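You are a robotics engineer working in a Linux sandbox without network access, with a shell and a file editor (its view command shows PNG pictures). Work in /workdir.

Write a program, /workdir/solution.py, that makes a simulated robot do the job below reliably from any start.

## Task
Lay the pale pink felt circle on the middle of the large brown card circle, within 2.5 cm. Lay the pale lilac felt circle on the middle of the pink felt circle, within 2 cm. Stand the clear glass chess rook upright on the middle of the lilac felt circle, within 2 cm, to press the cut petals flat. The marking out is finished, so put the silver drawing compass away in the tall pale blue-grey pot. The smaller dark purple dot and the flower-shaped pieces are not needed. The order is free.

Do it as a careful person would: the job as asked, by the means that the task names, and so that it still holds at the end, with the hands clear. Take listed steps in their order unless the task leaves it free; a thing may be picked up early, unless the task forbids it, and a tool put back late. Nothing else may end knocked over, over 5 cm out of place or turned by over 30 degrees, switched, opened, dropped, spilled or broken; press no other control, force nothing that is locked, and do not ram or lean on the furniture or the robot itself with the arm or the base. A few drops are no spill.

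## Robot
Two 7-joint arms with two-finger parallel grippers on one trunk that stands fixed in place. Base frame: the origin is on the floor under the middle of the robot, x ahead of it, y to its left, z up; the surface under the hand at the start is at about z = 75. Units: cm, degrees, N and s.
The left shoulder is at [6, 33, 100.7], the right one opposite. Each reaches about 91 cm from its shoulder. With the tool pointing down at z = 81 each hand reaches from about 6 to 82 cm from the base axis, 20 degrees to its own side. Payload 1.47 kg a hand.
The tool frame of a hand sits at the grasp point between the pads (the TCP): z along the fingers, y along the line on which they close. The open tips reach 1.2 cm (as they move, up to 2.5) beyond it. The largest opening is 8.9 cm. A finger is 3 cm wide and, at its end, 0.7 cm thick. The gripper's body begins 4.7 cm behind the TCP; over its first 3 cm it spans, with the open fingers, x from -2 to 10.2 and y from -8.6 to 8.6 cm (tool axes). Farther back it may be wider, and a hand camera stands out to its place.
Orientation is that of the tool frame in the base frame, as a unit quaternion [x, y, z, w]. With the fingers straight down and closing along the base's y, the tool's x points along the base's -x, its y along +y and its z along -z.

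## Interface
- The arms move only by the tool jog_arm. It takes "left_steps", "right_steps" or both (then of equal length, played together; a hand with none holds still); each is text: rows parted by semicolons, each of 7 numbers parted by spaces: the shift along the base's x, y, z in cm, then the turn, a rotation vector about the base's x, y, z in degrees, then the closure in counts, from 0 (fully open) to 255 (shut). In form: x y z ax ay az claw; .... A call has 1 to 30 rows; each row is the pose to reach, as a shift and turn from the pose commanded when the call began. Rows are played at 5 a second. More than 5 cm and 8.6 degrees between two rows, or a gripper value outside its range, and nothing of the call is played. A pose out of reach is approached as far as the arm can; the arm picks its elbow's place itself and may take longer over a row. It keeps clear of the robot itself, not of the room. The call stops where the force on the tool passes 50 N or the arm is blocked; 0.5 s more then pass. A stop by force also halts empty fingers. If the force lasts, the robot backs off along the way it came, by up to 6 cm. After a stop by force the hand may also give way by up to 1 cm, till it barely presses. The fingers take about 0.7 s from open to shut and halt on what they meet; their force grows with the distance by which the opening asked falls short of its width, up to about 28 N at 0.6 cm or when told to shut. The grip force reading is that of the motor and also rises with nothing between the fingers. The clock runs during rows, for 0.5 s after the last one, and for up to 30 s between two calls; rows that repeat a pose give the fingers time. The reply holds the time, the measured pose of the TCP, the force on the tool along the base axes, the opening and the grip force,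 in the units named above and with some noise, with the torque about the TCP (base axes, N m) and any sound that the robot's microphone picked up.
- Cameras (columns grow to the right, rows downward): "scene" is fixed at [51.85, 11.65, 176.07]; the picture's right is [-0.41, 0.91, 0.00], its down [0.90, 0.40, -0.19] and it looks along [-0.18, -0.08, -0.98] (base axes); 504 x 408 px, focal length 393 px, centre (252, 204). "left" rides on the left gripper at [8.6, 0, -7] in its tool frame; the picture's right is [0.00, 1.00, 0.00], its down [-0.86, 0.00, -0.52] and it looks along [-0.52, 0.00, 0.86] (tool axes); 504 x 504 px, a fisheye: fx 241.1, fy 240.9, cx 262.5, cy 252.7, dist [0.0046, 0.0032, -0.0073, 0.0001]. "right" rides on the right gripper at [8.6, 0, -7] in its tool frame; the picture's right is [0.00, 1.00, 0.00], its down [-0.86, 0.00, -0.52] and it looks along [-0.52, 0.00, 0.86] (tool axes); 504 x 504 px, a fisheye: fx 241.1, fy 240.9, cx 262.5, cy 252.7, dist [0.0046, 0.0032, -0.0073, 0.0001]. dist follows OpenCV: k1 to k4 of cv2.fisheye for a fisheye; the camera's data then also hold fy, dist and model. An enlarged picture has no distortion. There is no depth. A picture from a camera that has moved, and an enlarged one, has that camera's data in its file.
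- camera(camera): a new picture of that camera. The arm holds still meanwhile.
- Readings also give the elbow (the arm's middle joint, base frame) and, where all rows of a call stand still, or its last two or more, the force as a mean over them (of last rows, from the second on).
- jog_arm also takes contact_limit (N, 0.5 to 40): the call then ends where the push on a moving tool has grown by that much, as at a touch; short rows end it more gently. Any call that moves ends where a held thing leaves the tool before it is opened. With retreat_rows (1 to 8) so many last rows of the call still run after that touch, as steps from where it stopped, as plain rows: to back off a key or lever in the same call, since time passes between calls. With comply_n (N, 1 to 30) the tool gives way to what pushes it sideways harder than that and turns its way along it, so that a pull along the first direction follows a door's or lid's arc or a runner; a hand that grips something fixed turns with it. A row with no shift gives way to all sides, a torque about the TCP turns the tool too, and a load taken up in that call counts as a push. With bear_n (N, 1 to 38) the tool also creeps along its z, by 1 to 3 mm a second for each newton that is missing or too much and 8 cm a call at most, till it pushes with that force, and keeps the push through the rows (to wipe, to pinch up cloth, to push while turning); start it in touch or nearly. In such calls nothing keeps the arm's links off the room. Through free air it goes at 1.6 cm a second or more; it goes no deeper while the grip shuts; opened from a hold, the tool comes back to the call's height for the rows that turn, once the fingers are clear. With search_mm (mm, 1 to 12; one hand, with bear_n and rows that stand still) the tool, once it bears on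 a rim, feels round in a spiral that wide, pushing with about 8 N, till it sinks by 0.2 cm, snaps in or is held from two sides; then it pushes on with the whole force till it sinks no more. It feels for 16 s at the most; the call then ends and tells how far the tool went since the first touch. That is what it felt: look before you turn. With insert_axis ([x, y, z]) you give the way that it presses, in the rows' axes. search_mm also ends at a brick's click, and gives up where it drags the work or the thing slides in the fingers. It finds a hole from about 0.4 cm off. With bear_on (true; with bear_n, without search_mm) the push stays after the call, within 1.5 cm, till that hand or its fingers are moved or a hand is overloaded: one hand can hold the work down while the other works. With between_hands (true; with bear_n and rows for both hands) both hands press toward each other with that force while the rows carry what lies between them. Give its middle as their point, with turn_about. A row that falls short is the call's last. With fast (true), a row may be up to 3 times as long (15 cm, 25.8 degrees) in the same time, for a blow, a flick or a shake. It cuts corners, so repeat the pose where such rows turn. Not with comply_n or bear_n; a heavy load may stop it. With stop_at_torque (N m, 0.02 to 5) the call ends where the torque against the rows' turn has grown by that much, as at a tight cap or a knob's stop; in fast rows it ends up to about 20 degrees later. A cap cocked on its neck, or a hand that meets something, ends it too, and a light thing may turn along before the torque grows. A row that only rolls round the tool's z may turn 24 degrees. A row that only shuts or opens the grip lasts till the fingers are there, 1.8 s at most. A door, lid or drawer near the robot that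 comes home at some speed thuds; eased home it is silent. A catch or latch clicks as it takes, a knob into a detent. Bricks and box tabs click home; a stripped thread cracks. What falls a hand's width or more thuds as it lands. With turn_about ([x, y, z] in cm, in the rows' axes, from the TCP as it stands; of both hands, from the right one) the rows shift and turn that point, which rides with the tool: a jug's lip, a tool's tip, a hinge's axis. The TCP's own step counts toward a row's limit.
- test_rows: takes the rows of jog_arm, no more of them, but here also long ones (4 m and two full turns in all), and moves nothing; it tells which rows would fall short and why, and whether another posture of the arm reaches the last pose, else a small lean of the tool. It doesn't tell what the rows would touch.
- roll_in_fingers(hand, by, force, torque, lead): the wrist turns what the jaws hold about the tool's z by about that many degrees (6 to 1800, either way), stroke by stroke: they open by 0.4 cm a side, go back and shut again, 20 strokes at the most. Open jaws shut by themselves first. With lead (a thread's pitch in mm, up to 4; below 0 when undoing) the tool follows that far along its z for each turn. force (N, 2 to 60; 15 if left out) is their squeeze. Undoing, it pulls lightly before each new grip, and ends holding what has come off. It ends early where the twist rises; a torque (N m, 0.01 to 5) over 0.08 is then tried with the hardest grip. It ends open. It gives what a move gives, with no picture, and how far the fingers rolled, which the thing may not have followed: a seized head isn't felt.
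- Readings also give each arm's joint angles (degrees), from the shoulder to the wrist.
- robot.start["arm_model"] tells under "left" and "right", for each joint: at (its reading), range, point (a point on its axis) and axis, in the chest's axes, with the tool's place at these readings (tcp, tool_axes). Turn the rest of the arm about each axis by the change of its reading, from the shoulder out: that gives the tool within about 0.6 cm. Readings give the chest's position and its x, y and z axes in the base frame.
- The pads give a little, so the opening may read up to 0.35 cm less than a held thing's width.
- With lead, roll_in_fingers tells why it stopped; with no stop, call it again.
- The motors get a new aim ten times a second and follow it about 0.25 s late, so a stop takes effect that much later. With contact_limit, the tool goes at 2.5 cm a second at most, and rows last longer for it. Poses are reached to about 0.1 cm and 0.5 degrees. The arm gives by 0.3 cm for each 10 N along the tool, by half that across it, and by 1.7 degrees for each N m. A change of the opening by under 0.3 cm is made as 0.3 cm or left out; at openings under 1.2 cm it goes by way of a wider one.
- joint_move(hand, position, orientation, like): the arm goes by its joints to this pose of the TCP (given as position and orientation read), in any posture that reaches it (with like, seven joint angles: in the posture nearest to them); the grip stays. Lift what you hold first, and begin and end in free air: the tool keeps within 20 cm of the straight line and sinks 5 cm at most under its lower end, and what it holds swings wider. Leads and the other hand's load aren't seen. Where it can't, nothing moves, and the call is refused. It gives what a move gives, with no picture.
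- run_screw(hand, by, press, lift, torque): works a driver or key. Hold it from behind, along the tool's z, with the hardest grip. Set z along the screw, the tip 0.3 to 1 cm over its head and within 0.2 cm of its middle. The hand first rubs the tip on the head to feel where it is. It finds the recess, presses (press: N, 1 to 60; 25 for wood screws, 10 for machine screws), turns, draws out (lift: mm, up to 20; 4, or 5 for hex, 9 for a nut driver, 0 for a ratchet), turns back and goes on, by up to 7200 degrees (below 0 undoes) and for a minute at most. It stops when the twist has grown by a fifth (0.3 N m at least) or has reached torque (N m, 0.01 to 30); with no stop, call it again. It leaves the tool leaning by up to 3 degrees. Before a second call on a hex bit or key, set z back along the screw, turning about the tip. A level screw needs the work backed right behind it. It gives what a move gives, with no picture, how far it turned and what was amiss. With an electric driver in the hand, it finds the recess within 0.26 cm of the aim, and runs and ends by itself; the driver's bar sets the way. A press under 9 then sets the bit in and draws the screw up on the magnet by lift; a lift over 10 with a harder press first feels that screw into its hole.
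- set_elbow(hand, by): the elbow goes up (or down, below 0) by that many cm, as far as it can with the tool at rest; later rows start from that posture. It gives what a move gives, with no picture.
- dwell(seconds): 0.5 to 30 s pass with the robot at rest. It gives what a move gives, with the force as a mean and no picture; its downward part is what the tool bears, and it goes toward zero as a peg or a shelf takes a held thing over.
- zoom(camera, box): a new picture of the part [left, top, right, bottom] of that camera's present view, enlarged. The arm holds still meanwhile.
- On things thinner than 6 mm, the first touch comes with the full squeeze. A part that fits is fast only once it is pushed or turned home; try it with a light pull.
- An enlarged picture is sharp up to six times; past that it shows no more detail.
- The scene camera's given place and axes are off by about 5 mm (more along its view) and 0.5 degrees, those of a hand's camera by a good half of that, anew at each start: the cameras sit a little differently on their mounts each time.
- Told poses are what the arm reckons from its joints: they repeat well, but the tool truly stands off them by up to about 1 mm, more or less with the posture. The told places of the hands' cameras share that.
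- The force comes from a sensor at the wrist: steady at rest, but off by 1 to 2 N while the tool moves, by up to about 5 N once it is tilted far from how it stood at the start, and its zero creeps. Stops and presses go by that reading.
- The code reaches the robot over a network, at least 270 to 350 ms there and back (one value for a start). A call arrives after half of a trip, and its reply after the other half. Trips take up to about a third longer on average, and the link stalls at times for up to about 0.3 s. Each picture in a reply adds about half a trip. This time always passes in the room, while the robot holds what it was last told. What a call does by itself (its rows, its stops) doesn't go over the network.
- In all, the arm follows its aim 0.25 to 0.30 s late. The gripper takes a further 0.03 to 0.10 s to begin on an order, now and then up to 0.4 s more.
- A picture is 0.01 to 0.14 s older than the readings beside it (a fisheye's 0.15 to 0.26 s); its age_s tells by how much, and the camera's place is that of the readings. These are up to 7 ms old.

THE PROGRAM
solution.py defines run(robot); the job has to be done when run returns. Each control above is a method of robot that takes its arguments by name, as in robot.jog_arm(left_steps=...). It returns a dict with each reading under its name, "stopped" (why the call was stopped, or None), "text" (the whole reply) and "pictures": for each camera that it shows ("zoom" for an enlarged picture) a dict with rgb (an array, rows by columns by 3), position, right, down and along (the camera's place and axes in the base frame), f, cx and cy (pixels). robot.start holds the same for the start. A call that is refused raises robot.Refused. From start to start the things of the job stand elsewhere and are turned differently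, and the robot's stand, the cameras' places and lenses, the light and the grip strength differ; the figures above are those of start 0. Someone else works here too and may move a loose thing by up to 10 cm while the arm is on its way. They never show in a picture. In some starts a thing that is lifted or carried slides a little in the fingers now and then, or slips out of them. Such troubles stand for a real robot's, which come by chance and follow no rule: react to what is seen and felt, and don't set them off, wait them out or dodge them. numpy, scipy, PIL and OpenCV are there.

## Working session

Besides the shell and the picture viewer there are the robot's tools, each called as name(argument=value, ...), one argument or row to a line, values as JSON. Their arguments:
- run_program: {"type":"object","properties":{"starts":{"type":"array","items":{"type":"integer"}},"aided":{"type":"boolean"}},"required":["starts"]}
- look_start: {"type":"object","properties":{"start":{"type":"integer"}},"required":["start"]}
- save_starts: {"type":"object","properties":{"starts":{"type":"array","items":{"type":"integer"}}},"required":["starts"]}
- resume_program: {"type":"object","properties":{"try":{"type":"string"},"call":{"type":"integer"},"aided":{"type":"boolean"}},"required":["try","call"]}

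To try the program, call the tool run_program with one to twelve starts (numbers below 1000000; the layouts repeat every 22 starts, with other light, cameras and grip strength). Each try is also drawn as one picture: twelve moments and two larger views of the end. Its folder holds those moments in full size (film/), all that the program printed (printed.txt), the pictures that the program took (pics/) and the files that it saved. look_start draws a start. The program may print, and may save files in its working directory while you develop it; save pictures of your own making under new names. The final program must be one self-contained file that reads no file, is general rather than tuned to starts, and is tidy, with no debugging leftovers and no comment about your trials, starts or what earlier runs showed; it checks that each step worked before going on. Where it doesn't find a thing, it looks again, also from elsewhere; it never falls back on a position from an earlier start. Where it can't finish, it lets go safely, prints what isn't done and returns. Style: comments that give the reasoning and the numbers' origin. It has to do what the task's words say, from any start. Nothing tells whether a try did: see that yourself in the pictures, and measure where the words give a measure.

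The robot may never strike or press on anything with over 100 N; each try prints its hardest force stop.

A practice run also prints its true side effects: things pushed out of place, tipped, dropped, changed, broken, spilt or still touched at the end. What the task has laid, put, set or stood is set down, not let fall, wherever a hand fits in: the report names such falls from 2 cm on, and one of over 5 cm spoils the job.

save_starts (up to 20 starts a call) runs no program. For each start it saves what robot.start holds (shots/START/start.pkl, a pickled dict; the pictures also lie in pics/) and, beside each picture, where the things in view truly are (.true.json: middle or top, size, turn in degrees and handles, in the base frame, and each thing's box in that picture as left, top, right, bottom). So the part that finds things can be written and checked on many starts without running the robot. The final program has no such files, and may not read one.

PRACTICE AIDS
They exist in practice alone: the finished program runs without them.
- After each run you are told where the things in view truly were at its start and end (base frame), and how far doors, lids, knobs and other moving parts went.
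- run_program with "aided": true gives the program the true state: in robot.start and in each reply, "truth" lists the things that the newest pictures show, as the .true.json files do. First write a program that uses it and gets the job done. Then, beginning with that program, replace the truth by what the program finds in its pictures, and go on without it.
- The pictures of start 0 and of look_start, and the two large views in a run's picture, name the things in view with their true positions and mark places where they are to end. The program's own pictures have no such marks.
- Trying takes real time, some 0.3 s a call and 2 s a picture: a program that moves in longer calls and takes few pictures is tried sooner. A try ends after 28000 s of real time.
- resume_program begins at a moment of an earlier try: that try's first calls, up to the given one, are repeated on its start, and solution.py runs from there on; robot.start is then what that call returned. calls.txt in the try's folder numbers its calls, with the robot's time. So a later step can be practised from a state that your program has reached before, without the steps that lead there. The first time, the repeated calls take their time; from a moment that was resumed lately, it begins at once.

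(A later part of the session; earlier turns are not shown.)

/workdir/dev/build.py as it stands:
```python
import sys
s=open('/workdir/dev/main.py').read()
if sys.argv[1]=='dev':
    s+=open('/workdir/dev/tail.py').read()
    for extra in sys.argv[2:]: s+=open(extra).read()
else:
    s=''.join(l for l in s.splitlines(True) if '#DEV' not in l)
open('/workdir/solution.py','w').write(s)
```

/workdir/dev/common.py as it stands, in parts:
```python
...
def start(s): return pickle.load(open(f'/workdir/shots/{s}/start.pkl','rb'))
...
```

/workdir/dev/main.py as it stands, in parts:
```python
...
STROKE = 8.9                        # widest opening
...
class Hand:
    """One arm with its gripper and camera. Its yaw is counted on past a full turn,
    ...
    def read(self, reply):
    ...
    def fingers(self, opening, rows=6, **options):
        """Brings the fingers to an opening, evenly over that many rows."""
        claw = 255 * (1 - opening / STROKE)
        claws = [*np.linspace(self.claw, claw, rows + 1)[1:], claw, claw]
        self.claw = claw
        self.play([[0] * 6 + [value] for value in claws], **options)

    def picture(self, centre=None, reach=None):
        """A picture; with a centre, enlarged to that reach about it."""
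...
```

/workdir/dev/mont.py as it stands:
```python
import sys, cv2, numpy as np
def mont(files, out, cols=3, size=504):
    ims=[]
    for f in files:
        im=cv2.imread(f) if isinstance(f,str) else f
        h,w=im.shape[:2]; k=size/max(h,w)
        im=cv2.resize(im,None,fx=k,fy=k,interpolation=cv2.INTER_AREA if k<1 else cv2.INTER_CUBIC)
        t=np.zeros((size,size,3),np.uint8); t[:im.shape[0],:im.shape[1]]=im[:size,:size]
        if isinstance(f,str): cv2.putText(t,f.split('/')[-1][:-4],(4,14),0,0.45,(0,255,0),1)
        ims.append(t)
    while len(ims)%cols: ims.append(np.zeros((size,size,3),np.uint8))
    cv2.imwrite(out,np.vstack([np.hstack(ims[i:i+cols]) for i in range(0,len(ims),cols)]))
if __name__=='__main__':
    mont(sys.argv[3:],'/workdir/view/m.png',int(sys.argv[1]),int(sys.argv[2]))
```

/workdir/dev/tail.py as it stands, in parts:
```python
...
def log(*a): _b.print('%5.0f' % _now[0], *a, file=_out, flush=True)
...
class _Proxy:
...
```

run_program(
  starts=[5013,19,1009],
  aided=true,
)

```text
start 5013: the program ran to its end; ended at 144 s after 69 calls; force stops 0; side effects: none; picture: runs/039_start5013/film.png
truly, at the start (base frame, cm): pink felt circle middle [35.0, -7.5, 75.1], its own corners [[32.9, -5.4, 75.1], [32.9, -9.6, 75.1], [37.1, -9.6, 75.1], [37.1, -5.4, 75.1]], 100% lying open; large card circle middle [54.0, -6.0, 75.0], its own corners [[48.3, -0.3, 75.0], [48.3, -11.7, 75.0], [59.7, -11.7, 75.0], [59.7, -0.3, 75.0]], 100% lying open; lilac felt circle middle [35.0, -14.5, 75.1], its own corners [[32.9, -12.4, 75.1], [32.9, -16.6, 75.1], [37.1, -16.6, 75.1], [37.1, -12.4, 75.1]], 100% lying open; glass chess rook middle [34.9, 19.1, 77.8], turned 159.0 degrees; drawing compass middle [35.1,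 -2.0, 75.4], turned -9.0 degrees; pencil pot middle [64.0, 26.0, 79.7], turned -90.0 degrees; cutting mat middle [44.6, 30.6, 75.1], turned -90.0 degrees; glue gun switch middle [35.0, -38.0, 87.6], slid to 0.0 (shut 0.0, open 1.2); compass leg middle [35.6, -5.6, 75.4], turned to 48.1 degrees (shut 8.0, open 90.0); small white felt dot middle [41.5, -8.5, 75.1], its own corners [[40.1, -7.1, 75.1], [40.1, -9.9, 75.1], [42.9, -9.9, 75.1], [42.9, -7.1, 75.1]], 100% lying open; light felt leaf middle [41.5, -17.1, 75.1], its own corners [[40.2, -14.6, 75.1], [40.8, -18.4, 75.1], [42.8, -19.5, 75.1], [42.2, -15.6, 75.1]], 100% lying open; medium card circle middle [50.5, 24.3, 75.3], its own corners [[48.3, 26.5, 75.3], [48.3, 22.2, 75.3], [52.7, 22.2, 75.3], [52.7, 26.5, 75.3]], 100% lying open; lilac felt sheet middle [36.4, 36.4, 75.4], its own corners [[26.8, 47.4, 75.3], [24.7, 25.8, 75.1], [45.6, 23.3, 75.4], [44.8, 49.8, 75.4]], 100% lying open; coral felt flower middle [33.8, -21.8, 75.1], its own corners [[32.1, -19.5, 75.1], [31.0, -22.7, 75.1], [36.6, -22.7, 75.1], [35.5, -19.5, 75.1]], 100% lying open; short pencil middle [49.5, 34.5, 75.7], turned -78.0 degrees; dark felt leaf middle [46.2, -21.6, 75.1], its own corners [[43.5, -20.2, 75.1], [44.6, -22.3, 75.1], [48.5, -22.8, 75.1], [47.4, -20.7, 75.1]], 100% lying open
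truly, at the end (base frame, cm): pink felt circle middle [34.4, -6.0, 75.1], its own corners [[32.1, -4.1, 75.1], [32.5, -8.4, 75.1], [36.7, -7.9, 75.1], [36.3, -3.7, 75.1]], 100% lying open; large card circle middle [54.0, -6.0, 75.0], its own corners [[48.3, -0.3, 75.0], [48.3, -11.7, 75.0], [59.7, -11.7, 75.0], [59.7, -0.3, 75.0]], 100% lying open; lilac felt circle middle [35.0, -14.5, 75.1], its own corners [[32.9, -12.4, 75.1], [32.9, -16.6, 75.1], [37.1, -16.6, 75.1], [37.1, -12.4, 75.1]], 100% lying open; glass chess rook middle [34.9, 19.1, 77.8], turned 159.0 degrees; drawing compass middle [65.3, 28.0, 80.8], turned -31.0 degrees; pencil pot middle [64.0, 26.0, 79.7], turned -90.0 degrees; glue gun switch middle [35.0, -38.0, 87.6], slid to 0.0 (shut 0.0, open 1.2); glue stick middle [35.0, -44.6, 85.7], slid to 0.0 (shut 0.0, open 6.8); cordless glue gun middle [35.0, -35.9, 81.1], turned -90.0 degrees; work light switch middle [35.6, -66.4, 98.4], turned to 14.0 degrees (shut -14.0, open 14.0); lilac felt sheet middle [36.4, 36.4, 75.4], its own corners [[26.8, 47.4, 75.3], [24.7, 25.8, 75.1], [45.6, 23.3, 75.4], [44.8, 49.8, 75.4]], 100% lying open; pink felt sheet middle [37.2, 47.8, 75.4], its own corners [[25.8, 56.0, 75.1], [24.6, 42.8, 75.1], [44.0, 35.4, 75.5], [47.0, 62.1, 75.2]], 100% lying open; pink felt flower middle [28.0, -27.0, 75.1], its own corners [[26.3, -24.7, 75.1], [25.2, -27.9, 75.1], [30.8, -27.9, 75.1], [29.7, -24.7, 75.1]], 100% lying open; cutting mat middle [44.6, 30.6, 75.1], turned -90.0 degrees; chalk pencil middle [48.0, -48.0, 75.4], turned -76.0 degrees; short pencil middle [49.5, 34.5, 75.7], turned -78.0 degrees
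truly, parts that move: glue gun switch slides from 0 (shut) to 12 (open) mm: 0 at the start, 0 to 0 on the way, 0 at the end; compass leg turns from 8 (shut) to 90 (open) degrees: 48.1 at the start, 13.4 to 48.1 on the way, 13.4 at the end; glue gun trigger slides from 0 (shut) to 12 (open) mm: -0 at the start, -0 to -0 on the way, -0 at the end; glue stick slides from 0 (shut) to 68 (open) mm: 0 at the start, 0 to 0 on the way, 0 at the end; work light switch turns from -14 (shut) to 14 (open) degrees: 14 at the start, 14 to 14 on the way, 14 at the end
Done: the stack is built, and the compass is in the pot.

start 19: the program ran to its end; ended at 147 s after 69 calls; force stops 0; side effects: none; picture: runs/039_start19/film.png
truly, at the start (base frame, cm): pink felt circle middle [35.0, -7.5, 75.1], its own corners [[32.9, -5.4, 75.1], [32.9, -9.6, 75.1], [37.1, -9.6, 75.1], [37.1, -5.4, 75.1]], 100% lying open; large card circle middle [54.0, -6.0, 75.0], its own corners [[48.3, -0.3, 75.0], [48.3, -11.7, 75.0], [59.7, -11.7, 75.0], [59.7, -0.3, 75.0]], 100% lying open; lilac felt circle middle [35.0, -14.5, 75.1], its own corners [[32.9, -12.4, 75.1], [32.9, -16.6, 75.1], [37.1, -16.6, 75.1], [37.1, -12.4, 75.1]], 100% lying open; glass chess rook middle [34.9, 19.1, 77.8], turned 159.0 degrees; drawing compass middle [35.1, -2.0, 75.4], turned -9.0 degrees; pencil pot middle [64.0, 26.0, 79.7], turned -90.0 degrees; compass leg middle [35.6, -5.6, 75.4], turned to 48.1 degrees (shut 8.0, open 90.0); small white felt dot middle [41.5, -8.5, 75.1], its own corners [[40.1, -7.1, 75.1], [40.1, -9.9, 75.1], [42.9, -9.9, 75.1], [42.9, -7.1, 75.1]], 100% lying open; light felt leaf middle [41.5, -17.1, 75.1], its own corners [[40.2, -14.6, 75.1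], [40.8, -18.4, 75.1], [42.8, -19.5, 75.1], [42.2, -15.6, 75.1]], 100% lying open; coral felt flower middle [33.8, -21.8, 75.1], its own corners [[32.1, -19.5, 75.1], [31.0, -22.7, 75.1], [36.6, -22.7, 75.1], [35.5, -19.5, 75.1]], 100% lying open; glue gun switch middle [35.0, -38.0, 87.6], slid to 0.0 (shut 0.0, open 1.2); dark felt leaf middle [46.2, -21.6, 75.1], its own corners [[43.5, -20.2, 75.1], [44.6, -22.3, 75.1], [48.5, -22.8, 75.1], [47.4, -20.7, 75.1]], 100% lying open; small purple felt dot middle [27.0, -21.0, 75.1], its own corners [[25.6, -19.6, 75.1], [25.6, -22.4, 75.1], [28.4, -22.4, 75.1], [28.4, -19.6, 75.1]], 100% lying open; cutting mat middle [44.6, 30.6, 75.1], turned -90.0 degrees; medium card circle middle [50.5, 24.3, 75.3], its own corners [[48.3, 26.5, 75.3], [48.3, 22.2, 75.3], [52.7, 22.2, 75.3], [52.7, 26.5, 75.3]], 100% lying open; glue gun trigger middle [35.0, -36.2, 82.1], slid to -0.0 (shut 0.0, open 1.2)
truly, at the end (base frame, cm): pink felt circle middle [34.8, -6.4, 75.1], its own corners [[32.2, -4.9, 75.1], [33.2, -9.0, 75.1], [37.4, -7.9, 75.1], [36.3, -3.8, 75.1]], 100% lying open; large card circle middle [54.0, -6.0, 75.0], its own corners [[48.3, -0.3, 75.0], [48.3, -11.7, 75.0], [59.7, -11.7, 75.0], [59.7, -0.3, 75.0]], 100% lying open; lilac felt circle middle [35.0, -14.5, 75.1], its own corners [[32.9, -12.4, 75.1], [32.9, -16.6, 75.1], [37.1, -16.6, 75.1], [37.1, -12.4, 75.1]], 100% lying open; glass chess rook middle [34.9, 19.1, 77.8], turned 159.0 degrees; drawing compass middle [65.4, 27.5, 80.5], turned -41.0 degrees; pencil pot middle [64.0, 26.0, 79.7], turned -90.0 degrees; glue gun switch middle [35.0, -38.0, 87.6], slid to 0.0 (shut 0.0, open 1.2); glue stick middle [35.0, -44.6, 85.7], slid to 0.0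 (shut 0.0, open 6.8); cordless glue gun middle [35.0, -35.9, 81.1], turned -90.0 degrees; work light switch middle [35.6, -66.4, 98.4], turned to 14.0 degrees (shut -14.0, open 14.0); lilac felt sheet middle [36.4, 36.4, 75.4], its own corners [[26.8, 47.4, 75.3], [24.7, 25.8, 75.1], [45.6, 23.3, 75.4], [44.8, 49.8, 75.4]], 100% lying open; pink felt sheet middle [37.2, 47.8, 75.4], its own corners [[25.8, 56.0, 75.1], [24.6, 42.8, 75.1], [44.0, 35.4, 75.5], [47.0, 62.1, 75.2]], 100% lying open; pink felt flower middle [28.0, -27.0, 75.1], its own corners [[26.3, -24.7, 75.1], [25.2, -27.9, 75.1], [30.8, -27.9, 75.1], [29.7, -24.7, 75.1]], 100% lying open; cutting mat middle [44.6, 30.6, 75.1], turned -90.0 degrees; chalk pencil middle [48.0, -48.0, 75.4], turned -76.0 degrees; short pencil middle [49.5, 34.5, 75.7], turned -78.0 degrees
truly, parts that move: compass leg turns from 8 (shut) to 90 (open) degrees: 48.1 at the start, 17 to 48.1 on the way, 17 at the end; glue gun switch slides from 0 (shut) to 12 (open) mm: 0 at the start, 0 to 0 on the way, 0 at the end; glue gun trigger slides from 0 (shut) to 12 (open) mm: -0 at the start, -0 to -0 on the way, -0 at the end; glue stick slides from 0 (shut) to 68 (open) mm: 0 at the start, 0 to 0 on the way, 0 at the end; work light switch turns from -14 (shut) to 14 (open) degrees: 14 at the start, 14 to 14 on the way, 14 at the end
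Done: the stack is built, and the compass is in the pot.

start 1009: the program ran to its end; ended at 153 s after 68 calls; force stops 0; side effects: none; picture: runs/039_start1009/film.png
truly, at the start (base frame, cm): pink felt circle middle [35.0, -7.5, 75.1], its own corners [[32.9, -5.4, 75.1], [32.9, -9.6, 75.1], [37.1, -9.6, 75.1], [37.1, -5.4, 75.1]], 100% lying open; large card circle middle [54.0, -6.0, 75.0], its own corners [[48.3, -0.3, 75.0], [48.3, -11.7, 75.0], [59.7, -11.7, 75.0], [59.7, -0.3, 75.0]], 100% lying open; lilac felt circle middle [35.0, -14.5, 75.1], its own corners [[32.9, -12.4, 75.1], [32.9, -16.6, 75.1], [37.1, -16.6, 75.1], [37.1, -12.4, 75.1]], 100% lying open; glass chess rook middle [34.9, 19.1, 77.8], turned 159.0 degrees; drawing compass middle [35.1, -2.0, 75.4], turned -9.0 degrees; pencil pot middle [64.0, 26.0, 79.7], turned -90.0 degrees; cutting mat middle [44.6, 30.6, 75.1], turned -90.0 degrees; medium card circle middle [50.5, 24.3, 75.3], its own corners [[48.3, 26.5, 75.3], [48.3, 22.2, 75.3], [52.7, 22.2, 75.3], [52.7, 26.5, 75.3]], 100% lying open; compass leg middle [35.6, -5.6, 75.4], turned to 48.1 degrees (shut 8.0, open 90.0); small white felt dot middle [41.5, -8.5, 75.1], its own corners [[40.1, -7.1, 75.1], [40.1, -9.9, 75.1], [42.9, -9.9, 75.1], [42.9, -7.1, 75.1]], 100% lying open; lilac felt sheet middle [36.4, 36.4, 75.4], its own corners [[26.8, 47.4, 75.3], [24.7, 25.8, 75.1], [45.6, 23.3, 75.4], [44.8, 49.8, 75.4]], 100% lying open; short pencil middle [49.5, 34.5, 75.7], turned -78.0 degrees; small card circle middle [54.6, 18.9, 75.3], its own corners [[53.2, 20.3, 75.3], [53.2, 17.5, 75.3], [55.9, 17.5, 75.3], [56.0, 20.3, 75.3]], 100% lying open; light felt leaf middle [41.5, -17.1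, 75.1], its own corners [[40.2, -14.6, 75.1], [40.8, -18.4, 75.1], [42.8, -19.5, 75.1], [42.2, -15.6, 75.1]], 100% lying open; glue gun switch middle [35.0, -38.0, 87.6], slid to 0.0 (shut 0.0, open 1.2); wooden stuffing stick middle [58.5, 15.2, 75.9], turned -108.0 degrees
truly, at the end (base frame, cm): pink felt circle middle [34.7, -6.4, 75.1], its own corners [[32.2, -4.8, 75.1], [33.2, -9.0, 75.1], [37.3, -7.9, 75.1], [36.3, -3.8, 75.1]], 100% lying open; large card circle middle [54.0, -6.0, 75.0], its own corners [[48.3, -0.3, 75.0], [48.3, -11.7, 75.0], [59.7, -11.7, 75.0], [59.7, -0.3, 75.0]], 100% lying open; lilac felt circle middle [35.0, -14.5, 75.1], its own corners [[32.9, -12.4, 75.1], [32.9, -16.6, 75.1], [37.1, -16.6, 75.1], [37.1, -12.4, 75.1]], 100% lying open; glass chess rook middle [34.9, 19.1, 77.8], turned 159.0 degrees; drawing compass middle [65.1, 25.4, 80.2], turned -122.0 degrees; pencil pot middle [64.0, 26.0, 79.7], turned -90.0 degrees; glue gun switch middle [35.0, -38.0, 87.6], slid to 0.0 (shut 0.0, open 1.2); glue stick middle [35.0, -44.6, 85.7], slid to 0.0 (shut 0.0, open 6.8); cordless glue gun middle [35.0, -35.9, 81.1], turned -90.0 degrees; work light switch middle [35.6, -66.4, 98.4], turned to 14.0 degrees (shut -14.0, open 14.0); lilac felt sheet middle [36.4, 36.4, 75.4], its own corners [[26.8, 47.4, 75.3], [24.7, 25.8, 75.1], [45.6, 23.3, 75.4], [44.8, 49.8, 75.4]], 100% lying open; pink felt sheet middle [37.2, 47.8, 75.4], its own corners [[25.8, 56.0, 75.1], [24.6, 42.8, 75.1], [44.0, 35.4, 75.5], [47.0, 62.1, 75.2]], 100% lying open; pink felt flower middle [28.0, -27.0, 75.1], its own corners [[26.3, -24.7, 75.1], [25.2, -27.9, 75.1], [30.8, -27.9, 75.1], [29.7, -24.7, 75.1]], 100% lying open; cutting mat middle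 [44.6, 30.6, 75.1], turned -90.0 degrees; chalk pencil middle [48.0, -48.0, 75.4], turned -76.0 degrees; short pencil middle [49.5, 34.5, 75.7], turned -78.0 degrees
truly, parts that move: compass leg turns from 8 (shut) to 90 (open) degrees: 48.1 at the start, 15.8 to 48.1 on the way, 15.8 at the end; glue gun switch slides from 0 (shut) to 12 (open) mm: 0 at the start, 0 to 0 on the way, 0 at the end; glue stick slides from 0 (shut) to 68 (open) mm: 0 at the start, 0 to 0 on the way, 0 at the end; glue gun trigger slides from 0 (shut) to 12 (open) mm: -0 at the start, -0 to -0 on the way, -0 at the end; work light switch turns from -14 (shut) to 14 (open) degrees: 14 at the start, 14 to 14 on the way, 14 at the end
Done: the stack is built, and the compass is in the pot.
```

```bash
cd /workdir && cat runs/035_start5011/printed.txt; sed -n 84,110p runs/035_start5011/calls.txt | cut -c1-200; ls runs/035_start5011/pics | head -50 | tr '\n' ' '; python3 dev/brief.py 039
```

```text
Trouble: the fingers stand 0.00 cm apart: no proper hold on the pink
Done: the stack is built, and the compass is in the pot.
84 169.7 s jog_arm
85 171.2 s jog_arm
86 180.4 s jog_arm
87 181.8 s jog_arm
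88 183.5 s jog_arm
89 185.7 s jog_arm
90 187.3 s jog_arm
91 187.7 s camera
92 189.7 s jog_arm
93 190.0 s camera
94 192.1 s jog_arm
95 193.7 s jog_arm
96 194.1 s camera
97 195.9 s jog_arm
98 196.2 s camera
99 199.5 s jog_arm
100 202.3 s jog_arm
101 203.8 s jog_arm
102 207.2 s jog_arm
103 208.9 s jog_arm
104 210.7 s jog_arm
105 211.0 s camera
106 213.1 s jog_arm
107 214.9 s jog_arm
108 218.0 s jog_arm
109 219.4 s jog_arm
110 222.7 s jog_arm
000_left.json 000_left.png 000_right.json 000_right.png 000_scene.json 000_scene.png 007_scene.json 007_scene.png 010_right.json 010_right.png 012_right.json 012_right.png 015_right.json 015_right.png 019_right.json 019_right.png 024_left.json 024_left.png 027_left.json 027_left.png 031_left.json 031_left.png 034_left.json 034_left.png 036_left.json 036_left.png 037_left.json 037_left.png 038_zoom.json 038_zoom.png 041_left.json 041_left.png 042_zoom.json 042_zoom.png 046_left.json 046_left.png 047_zoom.json 047_zoom.png 049_left.json 049_left.png 050_zoom.json 050_zoom.png 069_left.json 069_left.png 073_right.json 073_right.png 074_zoom.json 074_zoom.png 076_right.json 076_right.png == 039_start1009
  0 FN see_held_compass ((0.0), (0.25)) 1.01 
  0 FN pot_is_filled True 0.26 
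   pink .87 .87 .83 .91 .89 .89 | pot .80 .73 .75 | compass .78 .73 .72
== 039_start19
  0 FN pot_is_filled False 0.00 
  0 FN see_held_compass ((0.0), (0.0)) 0.99 
  0 FN pot_is_filled True 0.22 
   pink .90 .90 .88 .90 .92 .96 .93 | pot .83 .77 .78 | compass .79 .81 .80
== 039_start5013
  0 FN see_held_compass ((7.5), (0.0)) 0.95 
  0 FN pot_is_filled True 0.11 
   pink .90 .91 .91 .88 .90 .89 .88 | pot .81 .76 .75 | compass .76 .71 .72
```

```bash
cd /workdir && cat > dev/x10.py <<'E'

def run(robot):
    p = _Proxy(robot)
    h = Hand(p, 'right'); h.claw = 255 * (1 - 2.8 / STROKE)
    log('start', h.position, h.opening, robot.start['right_wrist_force'])
    r = p.jog_arm(right_steps='0 0 0 0 0 0 175; 0 0 0 0 0 0 175; 0 0 0 0 0 0 175', bear_n=3); log(r['text'][:700])
    h.read(r)
    for o in (2.0, 1.2, 0.5, 0):
        h.fingers(o, 2, bear_n=3)
        h.picture(np.array([*h.position[:2], 75.3]), 5)
E
python3 dev/build.py dev /workdir/dev/x10.py; python3 dev/mont.py 2 500 runs/035_start5011/pics/082_right.png runs/035_start5011/pics/091_right.png
```

```text
[ WARN:0@0.017] global loadsave.cpp:275 findDecoder imread_('runs/035_start5011/pics/082_right.png'): can't open/read file: check file path/integrity
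Traceback (most recent call last):
  File "/workdir/dev/mont.py", line 14, in <module>
    mont(sys.argv[3:],'/workdir/view/m.png',int(sys.argv[1]),int(sys.argv[2]))
    ~~~~^^^^^^^^^^^^^^^^^^^^^^^^^^^^^^^^^^^^^^^^^^^^^^^^^^^^^^^^^^^^^^^^^^^^^^
  File "/workdir/dev/mont.py", line 6, in mont
    h,w=im.shape[:2]; k=size/max(h,w)
        ^^^^^^^^
AttributeError: 'NoneType' object has no attribute 'shape'
```

View /workdir/view/m.png

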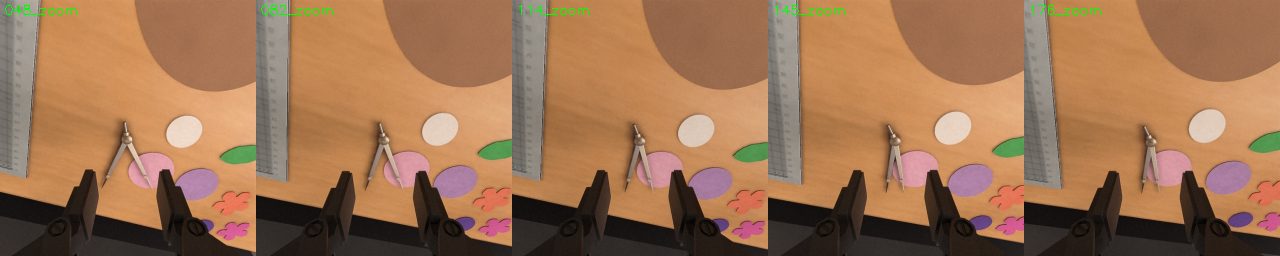

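```bash
cd /workdir && ls runs/035_start5011/pics | grep png | sed -n 24,44p | tr '\n' ' '; grep -n "camera\|zoom" runs/035_start5011/calls.txt | sed -n 24,40p | tr '\n' ';'; head -3 runs/035_start5011/calls.txt
```

```text
074_zoom.png 076_right.png 077_zoom.png 088_left.png 089_left.png 090_zoom.png 094_right.png 096_right.png 098_right.png 102_right.png 104_right.png 115_right.png 117_right.png 121_right.png 123_right.png 131_right.png 149_right.png 150_right.png 152_right.png 155_right.png 157_right.png 68:68 146.4 s camera;69:69 146.9 s camera;70:70 147.4 s zoom;73:73 153.3 s camera;75:75 154.9 s camera;77:77 157.4 s camera;80:80 161.7 s camera;82:82 163.8 s camera;91:91 187.7 s camera;93:93 190.0 s camera;96:96 194.1 s camera;98:98 196.2 s camera;105:105 211.0 s camera;120:120 240.3 s camera;121:121 240.8 s camera;123:123 243.4 s camera;126:126 247.2 s camera;1 5.1 s jog_arm
2 7.0 s jog_arm
3 12.3 s jog_arm
```

```bash
cd /workdir && python3 dev/mont.py 3 504 runs/035_start5011/pics/104_right.png runs/035_start5011/pics/115_right.png runs/035_start5011/pics/123_right.png
```

```text
(no output)
```

View /workdir/view/m.png

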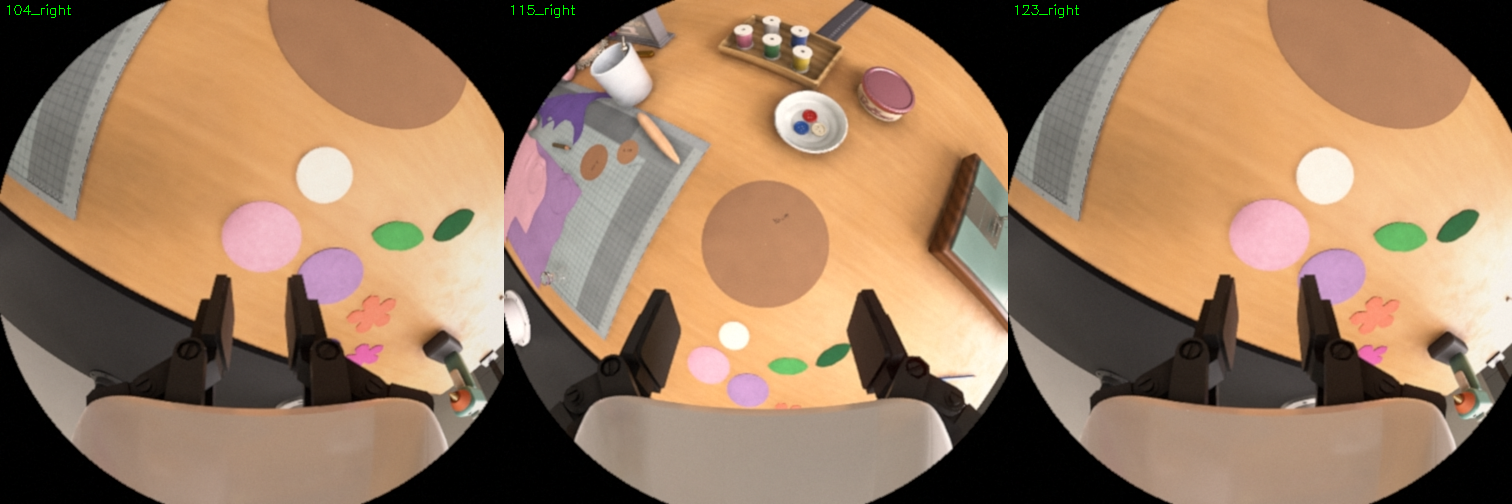

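resume_program(
  try="035_start5011",
  call=84,
  aided=true,
)

```text
start 5011: the program ran to its end; ended at 182 s after 13 calls; force stops 0; side effects: round pink is still touched; picture: runs/040_start5011/film.png
truly, at the start (base frame, cm): pink felt circle middle [30.0, -7.5, 75.1], its own corners [[27.9, -5.4, 75.1], [27.9, -9.6, 75.1], [32.1, -9.6, 75.1], [32.1, -5.4, 75.1]], 100% lying open; large card circle middle [49.0, -6.0, 75.0], its own corners [[43.3, -0.3, 75.0], [43.3, -11.7, 75.0], [54.7, -11.7, 75.0], [54.7, -0.3, 75.0]], 100% lying open; lilac felt circle middle [30.0, -14.5, 75.1], its own corners [[27.9, -12.4, 75.1], [27.9, -16.6, 75.1], [32.1, -16.6, 75.1], [32.1, -12.4, 75.1]], 100% lying open; glass chess rook middle [27.2, 19.6, 77.8], turned 70.0 degrees; drawing compass middle [48.3, 4.1, 75.4], turned -4.0 degrees; pencil pot middle [59.0, 26.0, 79.7], turned -90.0 degrees; small white felt dot middle [36.5, -8.5, 75.1], its own corners [[35.1, -7.1, 75.1], [35.1, -9.9, 75.1], [37.9, -9.9, 75.1], [37.9, -7.1, 75.1]], 100% lying open; compass leg middle [49.1, 0.5, 75.3], turned to 48.1 degrees (shut 8.0, open 90.0); light felt leaf middle [36.5, -17.1, 75.1], its own corners [[35.2, -14.5, 75.1], [35.8, -18.4, 75.1], [37.8, -19.5, 75.1], [37.2, -15.6, 75.1]], 100% lying open; dark felt leaf middle [41.2, -21.6, 75.1], its own corners [[38.5, -20.2, 75.1], [39.6, -22.3, 75.1], [43.5, -22.8, 75.1], [42.4, -20.7, 75.1]], 100% lying open; coral felt flower middle [28.8, -21.8, 75.1], its own corners [[27.1, -19.5, 75.1], [26.0, -22.7, 75.1], [31.6, -22.7, 75.1], [30.5, -19.5, 75.1]], 100% lying open; small purple felt dot middle [22.0, -21.0, 75.1], its own corners [[20.6, -19.6, 75.1], [20.6, -22.4, 75.1], [23.4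, -22.4, 75.1], [23.4, -19.6, 75.1]], 100% lying open; wooden stuffing stick middle [53.5, 15.3, 75.9], turned -108.0 degrees; glue gun switch middle [30.0, -38.0, 87.6], slid to 0.0 (shut 0.0, open 1.2); button middle [64.3, -1.3, 75.9], turned -30.0 degrees; small card circle middle [49.6, 18.9, 75.3], its own corners [[48.2, 20.3, 75.3], [48.2, 17.5, 75.3], [50.9, 17.5, 75.3], [51.0, 20.3, 75.3]], 100% lying open
truly, at the end (base frame, cm): pink felt circle middle [30.0, -7.4, 75.3], its own corners [[28.5, -6.5, 75.1], [27.9, -9.2, 75.4], [31.6, -8.5, 75.1], [32.0, -5.4, 75.4]], 64% lying open; large card circle middle [48.8, -5.6, 75.0], its own corners [[43.1, 0.1, 75.0], [43.1, -11.3, 75.0], [54.6, -11.3, 75.0], [54.5, 0.2, 75.0]], 100% lying open; lilac felt circle middle [30.0, -14.5, 75.1], its own corners [[27.9, -12.4, 75.1], [27.9, -16.6, 75.1], [32.1, -16.6, 75.1], [32.1, -12.4, 75.1]], 100% lying open; glass chess rook middle [27.2, 19.6, 77.8], turned 70.0 degrees; drawing compass middle [60.6, 27.0, 80.6], turned -54.0 degrees; pencil pot middle [59.0, 26.0, 79.7], turned -90.0 degrees; small white felt dot middle [36.5, -8.5, 75.1], its own corners [[35.1, -7.1, 75.1], [35.1, -9.9, 75.1], [37.9, -9.9, 75.1], [37.9, -7.1, 75.1]], 100% lying open; light felt leaf middle [36.5, -17.1, 75.1], its own corners [[35.2, -14.5, 75.1], [35.8, -18.4, 75.1], [37.8, -19.5, 75.1], [37.2, -15.6, 75.1]], 100% lying open; coral felt flower middle [28.8, -21.8, 75.1], its own corners [[27.1, -19.5, 75.1], [26.0, -22.7, 75.1], [31.6, -22.7, 75.1], [30.5, -19.5, 75.1]], 100% lying open; small purple felt dot middle [22.0, -21.0, 75.1], its own corners [[20.6, -19.6, 75.1], [20.6, -22.4, 75.1], [23.4, -22.4, 75.1], [23.4, -19.6, 75.1]], 100% lying open; dark felt leaf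 middle [41.2, -21.6, 75.1], its own corners [[38.5, -20.2, 75.1], [39.6, -22.3, 75.1], [43.5, -22.8, 75.1], [42.4, -20.7, 75.1]], 100% lying open; pink felt flower middle [23.0, -27.0, 75.1], its own corners [[21.3, -24.7, 75.1], [20.2, -27.9, 75.1], [25.8, -27.9, 75.1], [24.7, -24.7, 75.1]], 100% lying open; glue gun trigger middle [30.0, -36.2, 82.1], slid to -0.0 (shut 0.0, open 1.2); cordless glue gun middle [30.0, -35.9, 81.1], turned -90.0 degrees; glue gun switch middle [30.0, -38.0, 87.6], slid to 0.0 (shut 0.0, open 1.2); small card circle middle [49.6, 18.9, 75.3], its own corners [[48.2, 20.3, 75.3], [48.2, 17.5, 75.3], [50.9, 17.5, 75.3], [51.0, 20.3, 75.3]], 100% lying open
truly, parts that move: compass leg turns from 8 (shut) to 90 (open) degrees: 48.1 at the start, 18.3 to 48.1 on the way, 18.3 at the end; glue gun switch slides from 0 (shut) to 12 (open) mm: 0 at the start, 0 to 0 on the way, 0 at the end; glue stick slides from 0 (shut) to 68 (open) mm: 0 at the start, 0 to 0 on the way, 0 at the end; glue gun trigger slides from 0 (shut) to 12 (open) mm: -0 at the start, -0 to -0 on the way, -0 at the end
```

```bash
cd /workdir && cut -c1-260 runs/040_start5011/out.txt | head -40; ls runs/040_start5011/pics | tr '\n' ' '
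```

```text
    0 start [29.96 -7.32 77.72] 2.76 [0.0, 0.0, 0.9]
  171    #1 r [30.  -7.3 77.7] o 2.76 F [-0.8, -1.0, 4.8] J [-8.4, 25.7, 20.6] ez 129.81 {'bear_n': 3}  
  171 t: 171.2
left_position: [31.96, 40.02, 108.09]
left_orientation: [0.992, 0.13, 0.001, 0.0]
left_wrist_force: [-0.1, 0.1, -0.3]
left_mean force: [-0.24, 0.24, -0.3]
left_moment: [-0.03, -0.02, 0.01]
left_opening: 8.88
left_finger_force: 0.1
left_joint angles: [20.6, -45.8, -22.3, 132.4, -15.8, 91.1, 19.2]
left_elbow: [-9.8, 41.1, 124.58]
right_position: [30.0, -7.29, 77.7]
right_orientation: [0.96, 0.281, 0.002, 0.0]
right_wrist_force: [-0.8, -1.0, 4.8]
right_mean force: [-0.67, -0.63, 3.98]
right_moment: [0.03, 0.04, -0.01]
right_opening: 2.76
right_finger_force: 0.1
right_joint angles: [-27.5, 3.6, 73.1, 153.4, -8.4, 25.7, 20.6]
right_elbow: [11.3, -30.11, 129.81]
right joints allow a turn 
  174    #2 r [30.  -7.4 77.8] o 1.99 F [0.2, 0.0, 0.8] J [-7.0, 25.7, 19.5] ez 129.89 {'bear_n': 3}  
  177    #5 r [30.  -7.3 77.7] o 1.15 F [0.4, 0.2, 3.0] J [-7.7, 25.5, 20.2] ez 129.91 {'bear_n': 3}  
  179    #8 r [30.  -7.3 77.7] o 0.29 F [-0.8, -0.9, 5.1] J [-8.1, 25.4, 20.5] ez 129.88 {'bear_n': 3}  
  181    #11 r [30.  -7.3 77.7] o 0.32 F [0.1, -0.6, 2.6] J [-7.8, 25.5, 20.2] ez 129.88 {'bear_n': 3} stopped in row 1 (right hand): the held thing left the tool; the commanded pose is now the measured one 
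111_right.json 111_right.png 112_zoom.json 112_zoom.png 114_right.json 114_right.png 115_zoom.json 115_zoom.png 117_right.json 117_right.png 118_zoom.json 118_zoom.png 121_right.json 121_right.png 122_zoom.json 122_zoom.png 
```

```bash
cd /workdir && cat > dev/x10.py <<'E'

def run(robot):
    p = _Proxy(robot)
    h = Hand(p, 'right'); h.claw = 255 * (1 - 2.8 / STROKE)
    h.fingers(2.8, 1, bear_n=3)
    claws = [*np.linspace(h.claw, 255, 7)[1:], 255, 255]
    r = p.jog_arm(right_steps='; '.join('0 0 0 0 0 0 %d' % round(c) for c in claws), bear_n=3)
    log('\n'.join(l for l in r['text'].split('\n') if not l.startswith('left')))
    h.read(r); h.claw = 255
    h.picture(np.array([*h.position[:2], 75.3]), 5)
E
python3 dev/build.py dev /workdir/dev/x10.py
```

```text
(no output)
```

resume_program(
  try="035_start5011",
  call=84,
)

```text
start 5011: the program ran to its end; ended at 181 s after 4 calls; force stops 0; side effects: round pink is still touched; picture: runs/041_start5011/film.png
truly, at the start (base frame, cm): pink felt circle middle [30.0, -7.5, 75.1], its own corners [[27.9, -5.4, 75.1], [27.9, -9.6, 75.1], [32.1, -9.6, 75.1], [32.1, -5.4, 75.1]], 100% lying open; large card circle middle [49.0, -6.0, 75.0], its own corners [[43.3, -0.3, 75.0], [43.3, -11.7, 75.0], [54.7, -11.7, 75.0], [54.7, -0.3, 75.0]], 100% lying open; lilac felt circle middle [30.0, -14.5, 75.1], its own corners [[27.9, -12.4, 75.1], [27.9, -16.6, 75.1], [32.1, -16.6, 75.1], [32.1, -12.4, 75.1]], 100% lying open; glass chess rook middle [27.2, 19.6, 77.8], turned 70.0 degrees; drawing compass middle [48.3, 4.1, 75.4], turned -4.0 degrees; pencil pot middle [59.0, 26.0, 79.7], turned -90.0 degrees; small white felt dot middle [36.5, -8.5, 75.1], its own corners [[35.1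, -7.1, 75.1], [35.1, -9.9, 75.1], [37.9, -9.9, 75.1], [37.9, -7.1, 75.1]], 100% lying open; compass leg middle [49.1, 0.5, 75.3], turned to 48.1 degrees (shut 8.0, open 90.0); light felt leaf middle [36.5, -17.1, 75.1], its own corners [[35.2, -14.5, 75.1], [35.8, -18.4, 75.1], [37.8, -19.5, 75.1], [37.2, -15.6, 75.1]], 100% lying open; dark felt leaf middle [41.2, -21.6, 75.1], its own corners [[38.5, -20.2, 75.1], [39.6, -22.3, 75.1], [43.5, -22.8, 75.1], [42.4, -20.7, 75.1]], 100% lying open; coral felt flower middle [28.8, -21.8, 75.1], its own corners [[27.1, -19.5, 75.1], [26.0, -22.7, 75.1], [31.6, -22.7, 75.1], [30.5, -19.5, 75.1]], 100% lying open; small purple felt dot middle [22.0, -21.0, 75.1], its own corners [[20.6, -19.6, 75.1], [20.6, -22.4, 75.1], [23.4, -22.4, 75.1], [23.4, -19.6, 75.1]], 100% lying open; wooden stuffing stick middle [53.5, 15.3, 75.9], turned -108.0 degrees; glue gun switch middle [30.0, -38.0, 87.6], slid to 0.0 (shut 0.0, open 1.2); button middle [64.3, -1.3, 75.9], turned -30.0 degrees; small card circle middle [49.6, 18.9, 75.3], its own corners [[48.2, 20.3, 75.3], [48.2, 17.5, 75.3], [50.9, 17.5, 75.3], [51.0, 20.3, 75.3]], 100% lying open
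truly, at the end (base frame, cm): pink felt circle middle [30.5, -7.8, 75.1], its own corners [[28.3, -6.0, 75.1], [28.5, -10.0, 75.1], [32.7, -9.8, 75.1], [32.5, -5.6, 75.1]], 100% lying open; large card circle middle [48.8, -5.6, 75.0], its own corners [[43.1, 0.1, 75.0], [43.1, -11.3, 75.0], [54.6, -11.3, 75.0], [54.5, 0.2, 75.0]], 100% lying open; lilac felt circle middle [30.0, -14.5, 75.1], its own corners [[27.9, -12.4, 75.1], [27.9, -16.6, 75.1], [32.1, -16.6, 75.1], [32.1, -12.4, 75.1]], 100% lying open; glass chess rook middle [27.2, 19.6, 77.8], turned 70.0 degrees; drawing compass middle [60.6, 27.0, 80.6], turned -54.0 degrees; pencil pot middle [59.0, 26.0, 79.7], turned -90.0 degrees; small white felt dot middle [36.5, -8.5, 75.1], its own corners [[35.1, -7.1, 75.1], [35.1, -9.9, 75.1], [37.9, -9.9, 75.1], [37.9, -7.1, 75.1]], 100% lying open; light felt leaf middle [36.5, -17.1, 75.1], its own corners [[35.2, -14.5, 75.1], [35.8, -18.4, 75.1], [37.8, -19.5, 75.1], [37.2, -15.6, 75.1]], 100% lying open; coral felt flower middle [28.8, -21.8, 75.1], its own corners [[27.1, -19.5, 75.1], [26.0, -22.7, 75.1], [31.6, -22.7, 75.1], [30.5, -19.5, 75.1]], 100% lying open; small purple felt dot middle [22.0, -21.0, 75.1], its own corners [[20.6, -19.6, 75.1], [20.6, -22.4, 75.1], [23.4, -22.4, 75.1], [23.4, -19.6, 75.1]], 100% lying open; dark felt leaf middle [41.2, -21.6, 75.1], its own corners [[38.5, -20.2, 75.1], [39.6, -22.3, 75.1], [43.5, -22.8, 75.1], [42.4, -20.7, 75.1]], 100% lying open; pink felt flower middle [23.0, -27.0, 75.1], its own corners [[21.3, -24.7, 75.1], [20.2, -27.9, 75.1], [25.8, -27.9, 75.1], [24.7, -24.7, 75.1]], 100% lying open; glue gun trigger middle [30.0, -36.2, 82.1], slid to -0.0 (shut 0.0, open 1.2); cordless glue gun middle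 [30.0, -35.9, 81.1], turned -90.0 degrees; glue gun switch middle [30.0, -38.0, 87.6], slid to 0.0 (shut 0.0, open 1.2); small card circle middle [49.6, 18.9, 75.3], its own corners [[48.2, 20.3, 75.3], [48.2, 17.5, 75.3], [50.9, 17.5, 75.3], [51.0, 20.3, 75.3]], 100% lying open
truly, parts that move: compass leg turns from 8 (shut) to 90 (open) degrees: 48.1 at the start, 48.1 to 48.1 on the way, 48.1 at the end; glue gun switch slides from 0 (shut) to 12 (open) mm: 0 at the start, 0 to 0 on the way, 0 at the end; glue gun trigger slides from 0 (shut) to 12 (open) mm: -0 at the start, -0 to -0 on the way, -0 at the end
```

```bash
cd /workdir && cut -c1-400 runs/041_start5011/out.txt | head -40
```

```text
  171    #1 r [30.  -7.3 77.7] o 2.76 F [-0.8, -1.0, 4.8] J [-8.4, 25.7, 20.6] ez 129.81 {'bear_n': 3}  
  180    #2 r [30.  -7.3 77.6] o 0.0 F [-0.3, -0.9, 4.2] J [-8.4, 25.2, 20.4] ez 129.79 {'bear_n': 3}  
  180 t: 180.4
right_position: [30.03, -7.31, 77.61]
right_orientation: [0.96, 0.281, 0.003, -0.003]
right_wrist_force: [-0.3, -0.9, 4.2]
right_mean force: [-0.34, -0.47, 3.03]
right_moment: [0.0, 0.03, -0.01]
right_opening: 0.0
right_finger_force: 23.2
right_joint angles: [-28.2, 3.8, 73.6, 153.6, -8.4, 25.2, 20.4]
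right_elbow: [11.39, -30.2, 129.79]
right joints allow a turn about the tool's z of: [150.0, -240.0]
chest position: [0.0, 0.02, 100.69]
chest axes: [[1.0, 0.0, 0.0001], [0.0, 1.0, 0.0], [-0.0001, 0.0, 1.0]]
```

```bash
cd /workdir && python3 dev/build.py final && cp solution.py dev/final_v5.py && grep -n -i "DEV\b\|LAST\|trial\|start [0-9]\|open(" solution.py | head; python3 -m pyflakes solution.py 2>&1 | head; awk 'length>110' solution.py | wc -l; python3 -c "import solution"; diff dev/final_v4.py solution.py
```

```text
367:    # The last 0.9 cm, needle and lead, are too thin to show.
407:        # The last joint tells roughly how far the wrist is rolled from the middle of its range.
490:        The arm stops 0.3 s late, so the last centimetres go at 0.75 cm a second."""
532:        self.places = {}        # where each thing was last seen
535:        self.lacking = LAYERS[1:]       # in the stack, at the last look
555:        """Where the thing was last seen, then a grid over the table from there outward.
558:        last = self.places.get(name)
559:        if last is not None and apart(last, hand.shoulder) < CAMERA_REACH:
560:            yield last[:2]
565:                          key=lambda spot: apart(spot, MIDDLE if last is None else last))
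python3.13: No module named pyflakes
0
7a8
> import collections
536c537
<         self.pinches = 0        # failed pinches in a row
---
>         self.misses = collections.Counter()     # failed grips in a row, for each thing
684c685,687
<         # and are lifted by as much, not to drag a piece of felt along.
---
>         # and are lifted by as much, not to drag a piece of felt along. After a miss they
>         # stay lower, since a finger may have slid up onto a leg.
>         lift = max(0.15 - 0.08 * self.misses['compass'], 0)
686c689
<             hand.move(hand.position + [0, 0, 0.15])
---
>             hand.move(hand.position + [0, 0, lift])
689c692
<         hand.move(hand.position + [0, 0, 0.12])
---
>         hand.move(hand.position + [0, 0, 0.8 * lift])
692a696
>         self.misses['compass'] += 1
696a701
>         self.misses['compass'] = 0
798c803,804
<         width, force = 2.8 + 0.4 * min(self.pinches, 3), 3 + min(self.pinches, 3)
---
>         misses = min(self.misses[name], 3)
>         width, force = 2.8 + 0.4 * misses, 3 + misses
807c813
<         self.pinches += 1
---
>         self.misses[name] += 1
810c816
<         self.pinches = 0
---
>         self.misses[name] = 0
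896c902
<     stowed = job.see_through(job.compass_step, 6)
---
>     stowed = job.see_through(job.compass_step, 10)
```

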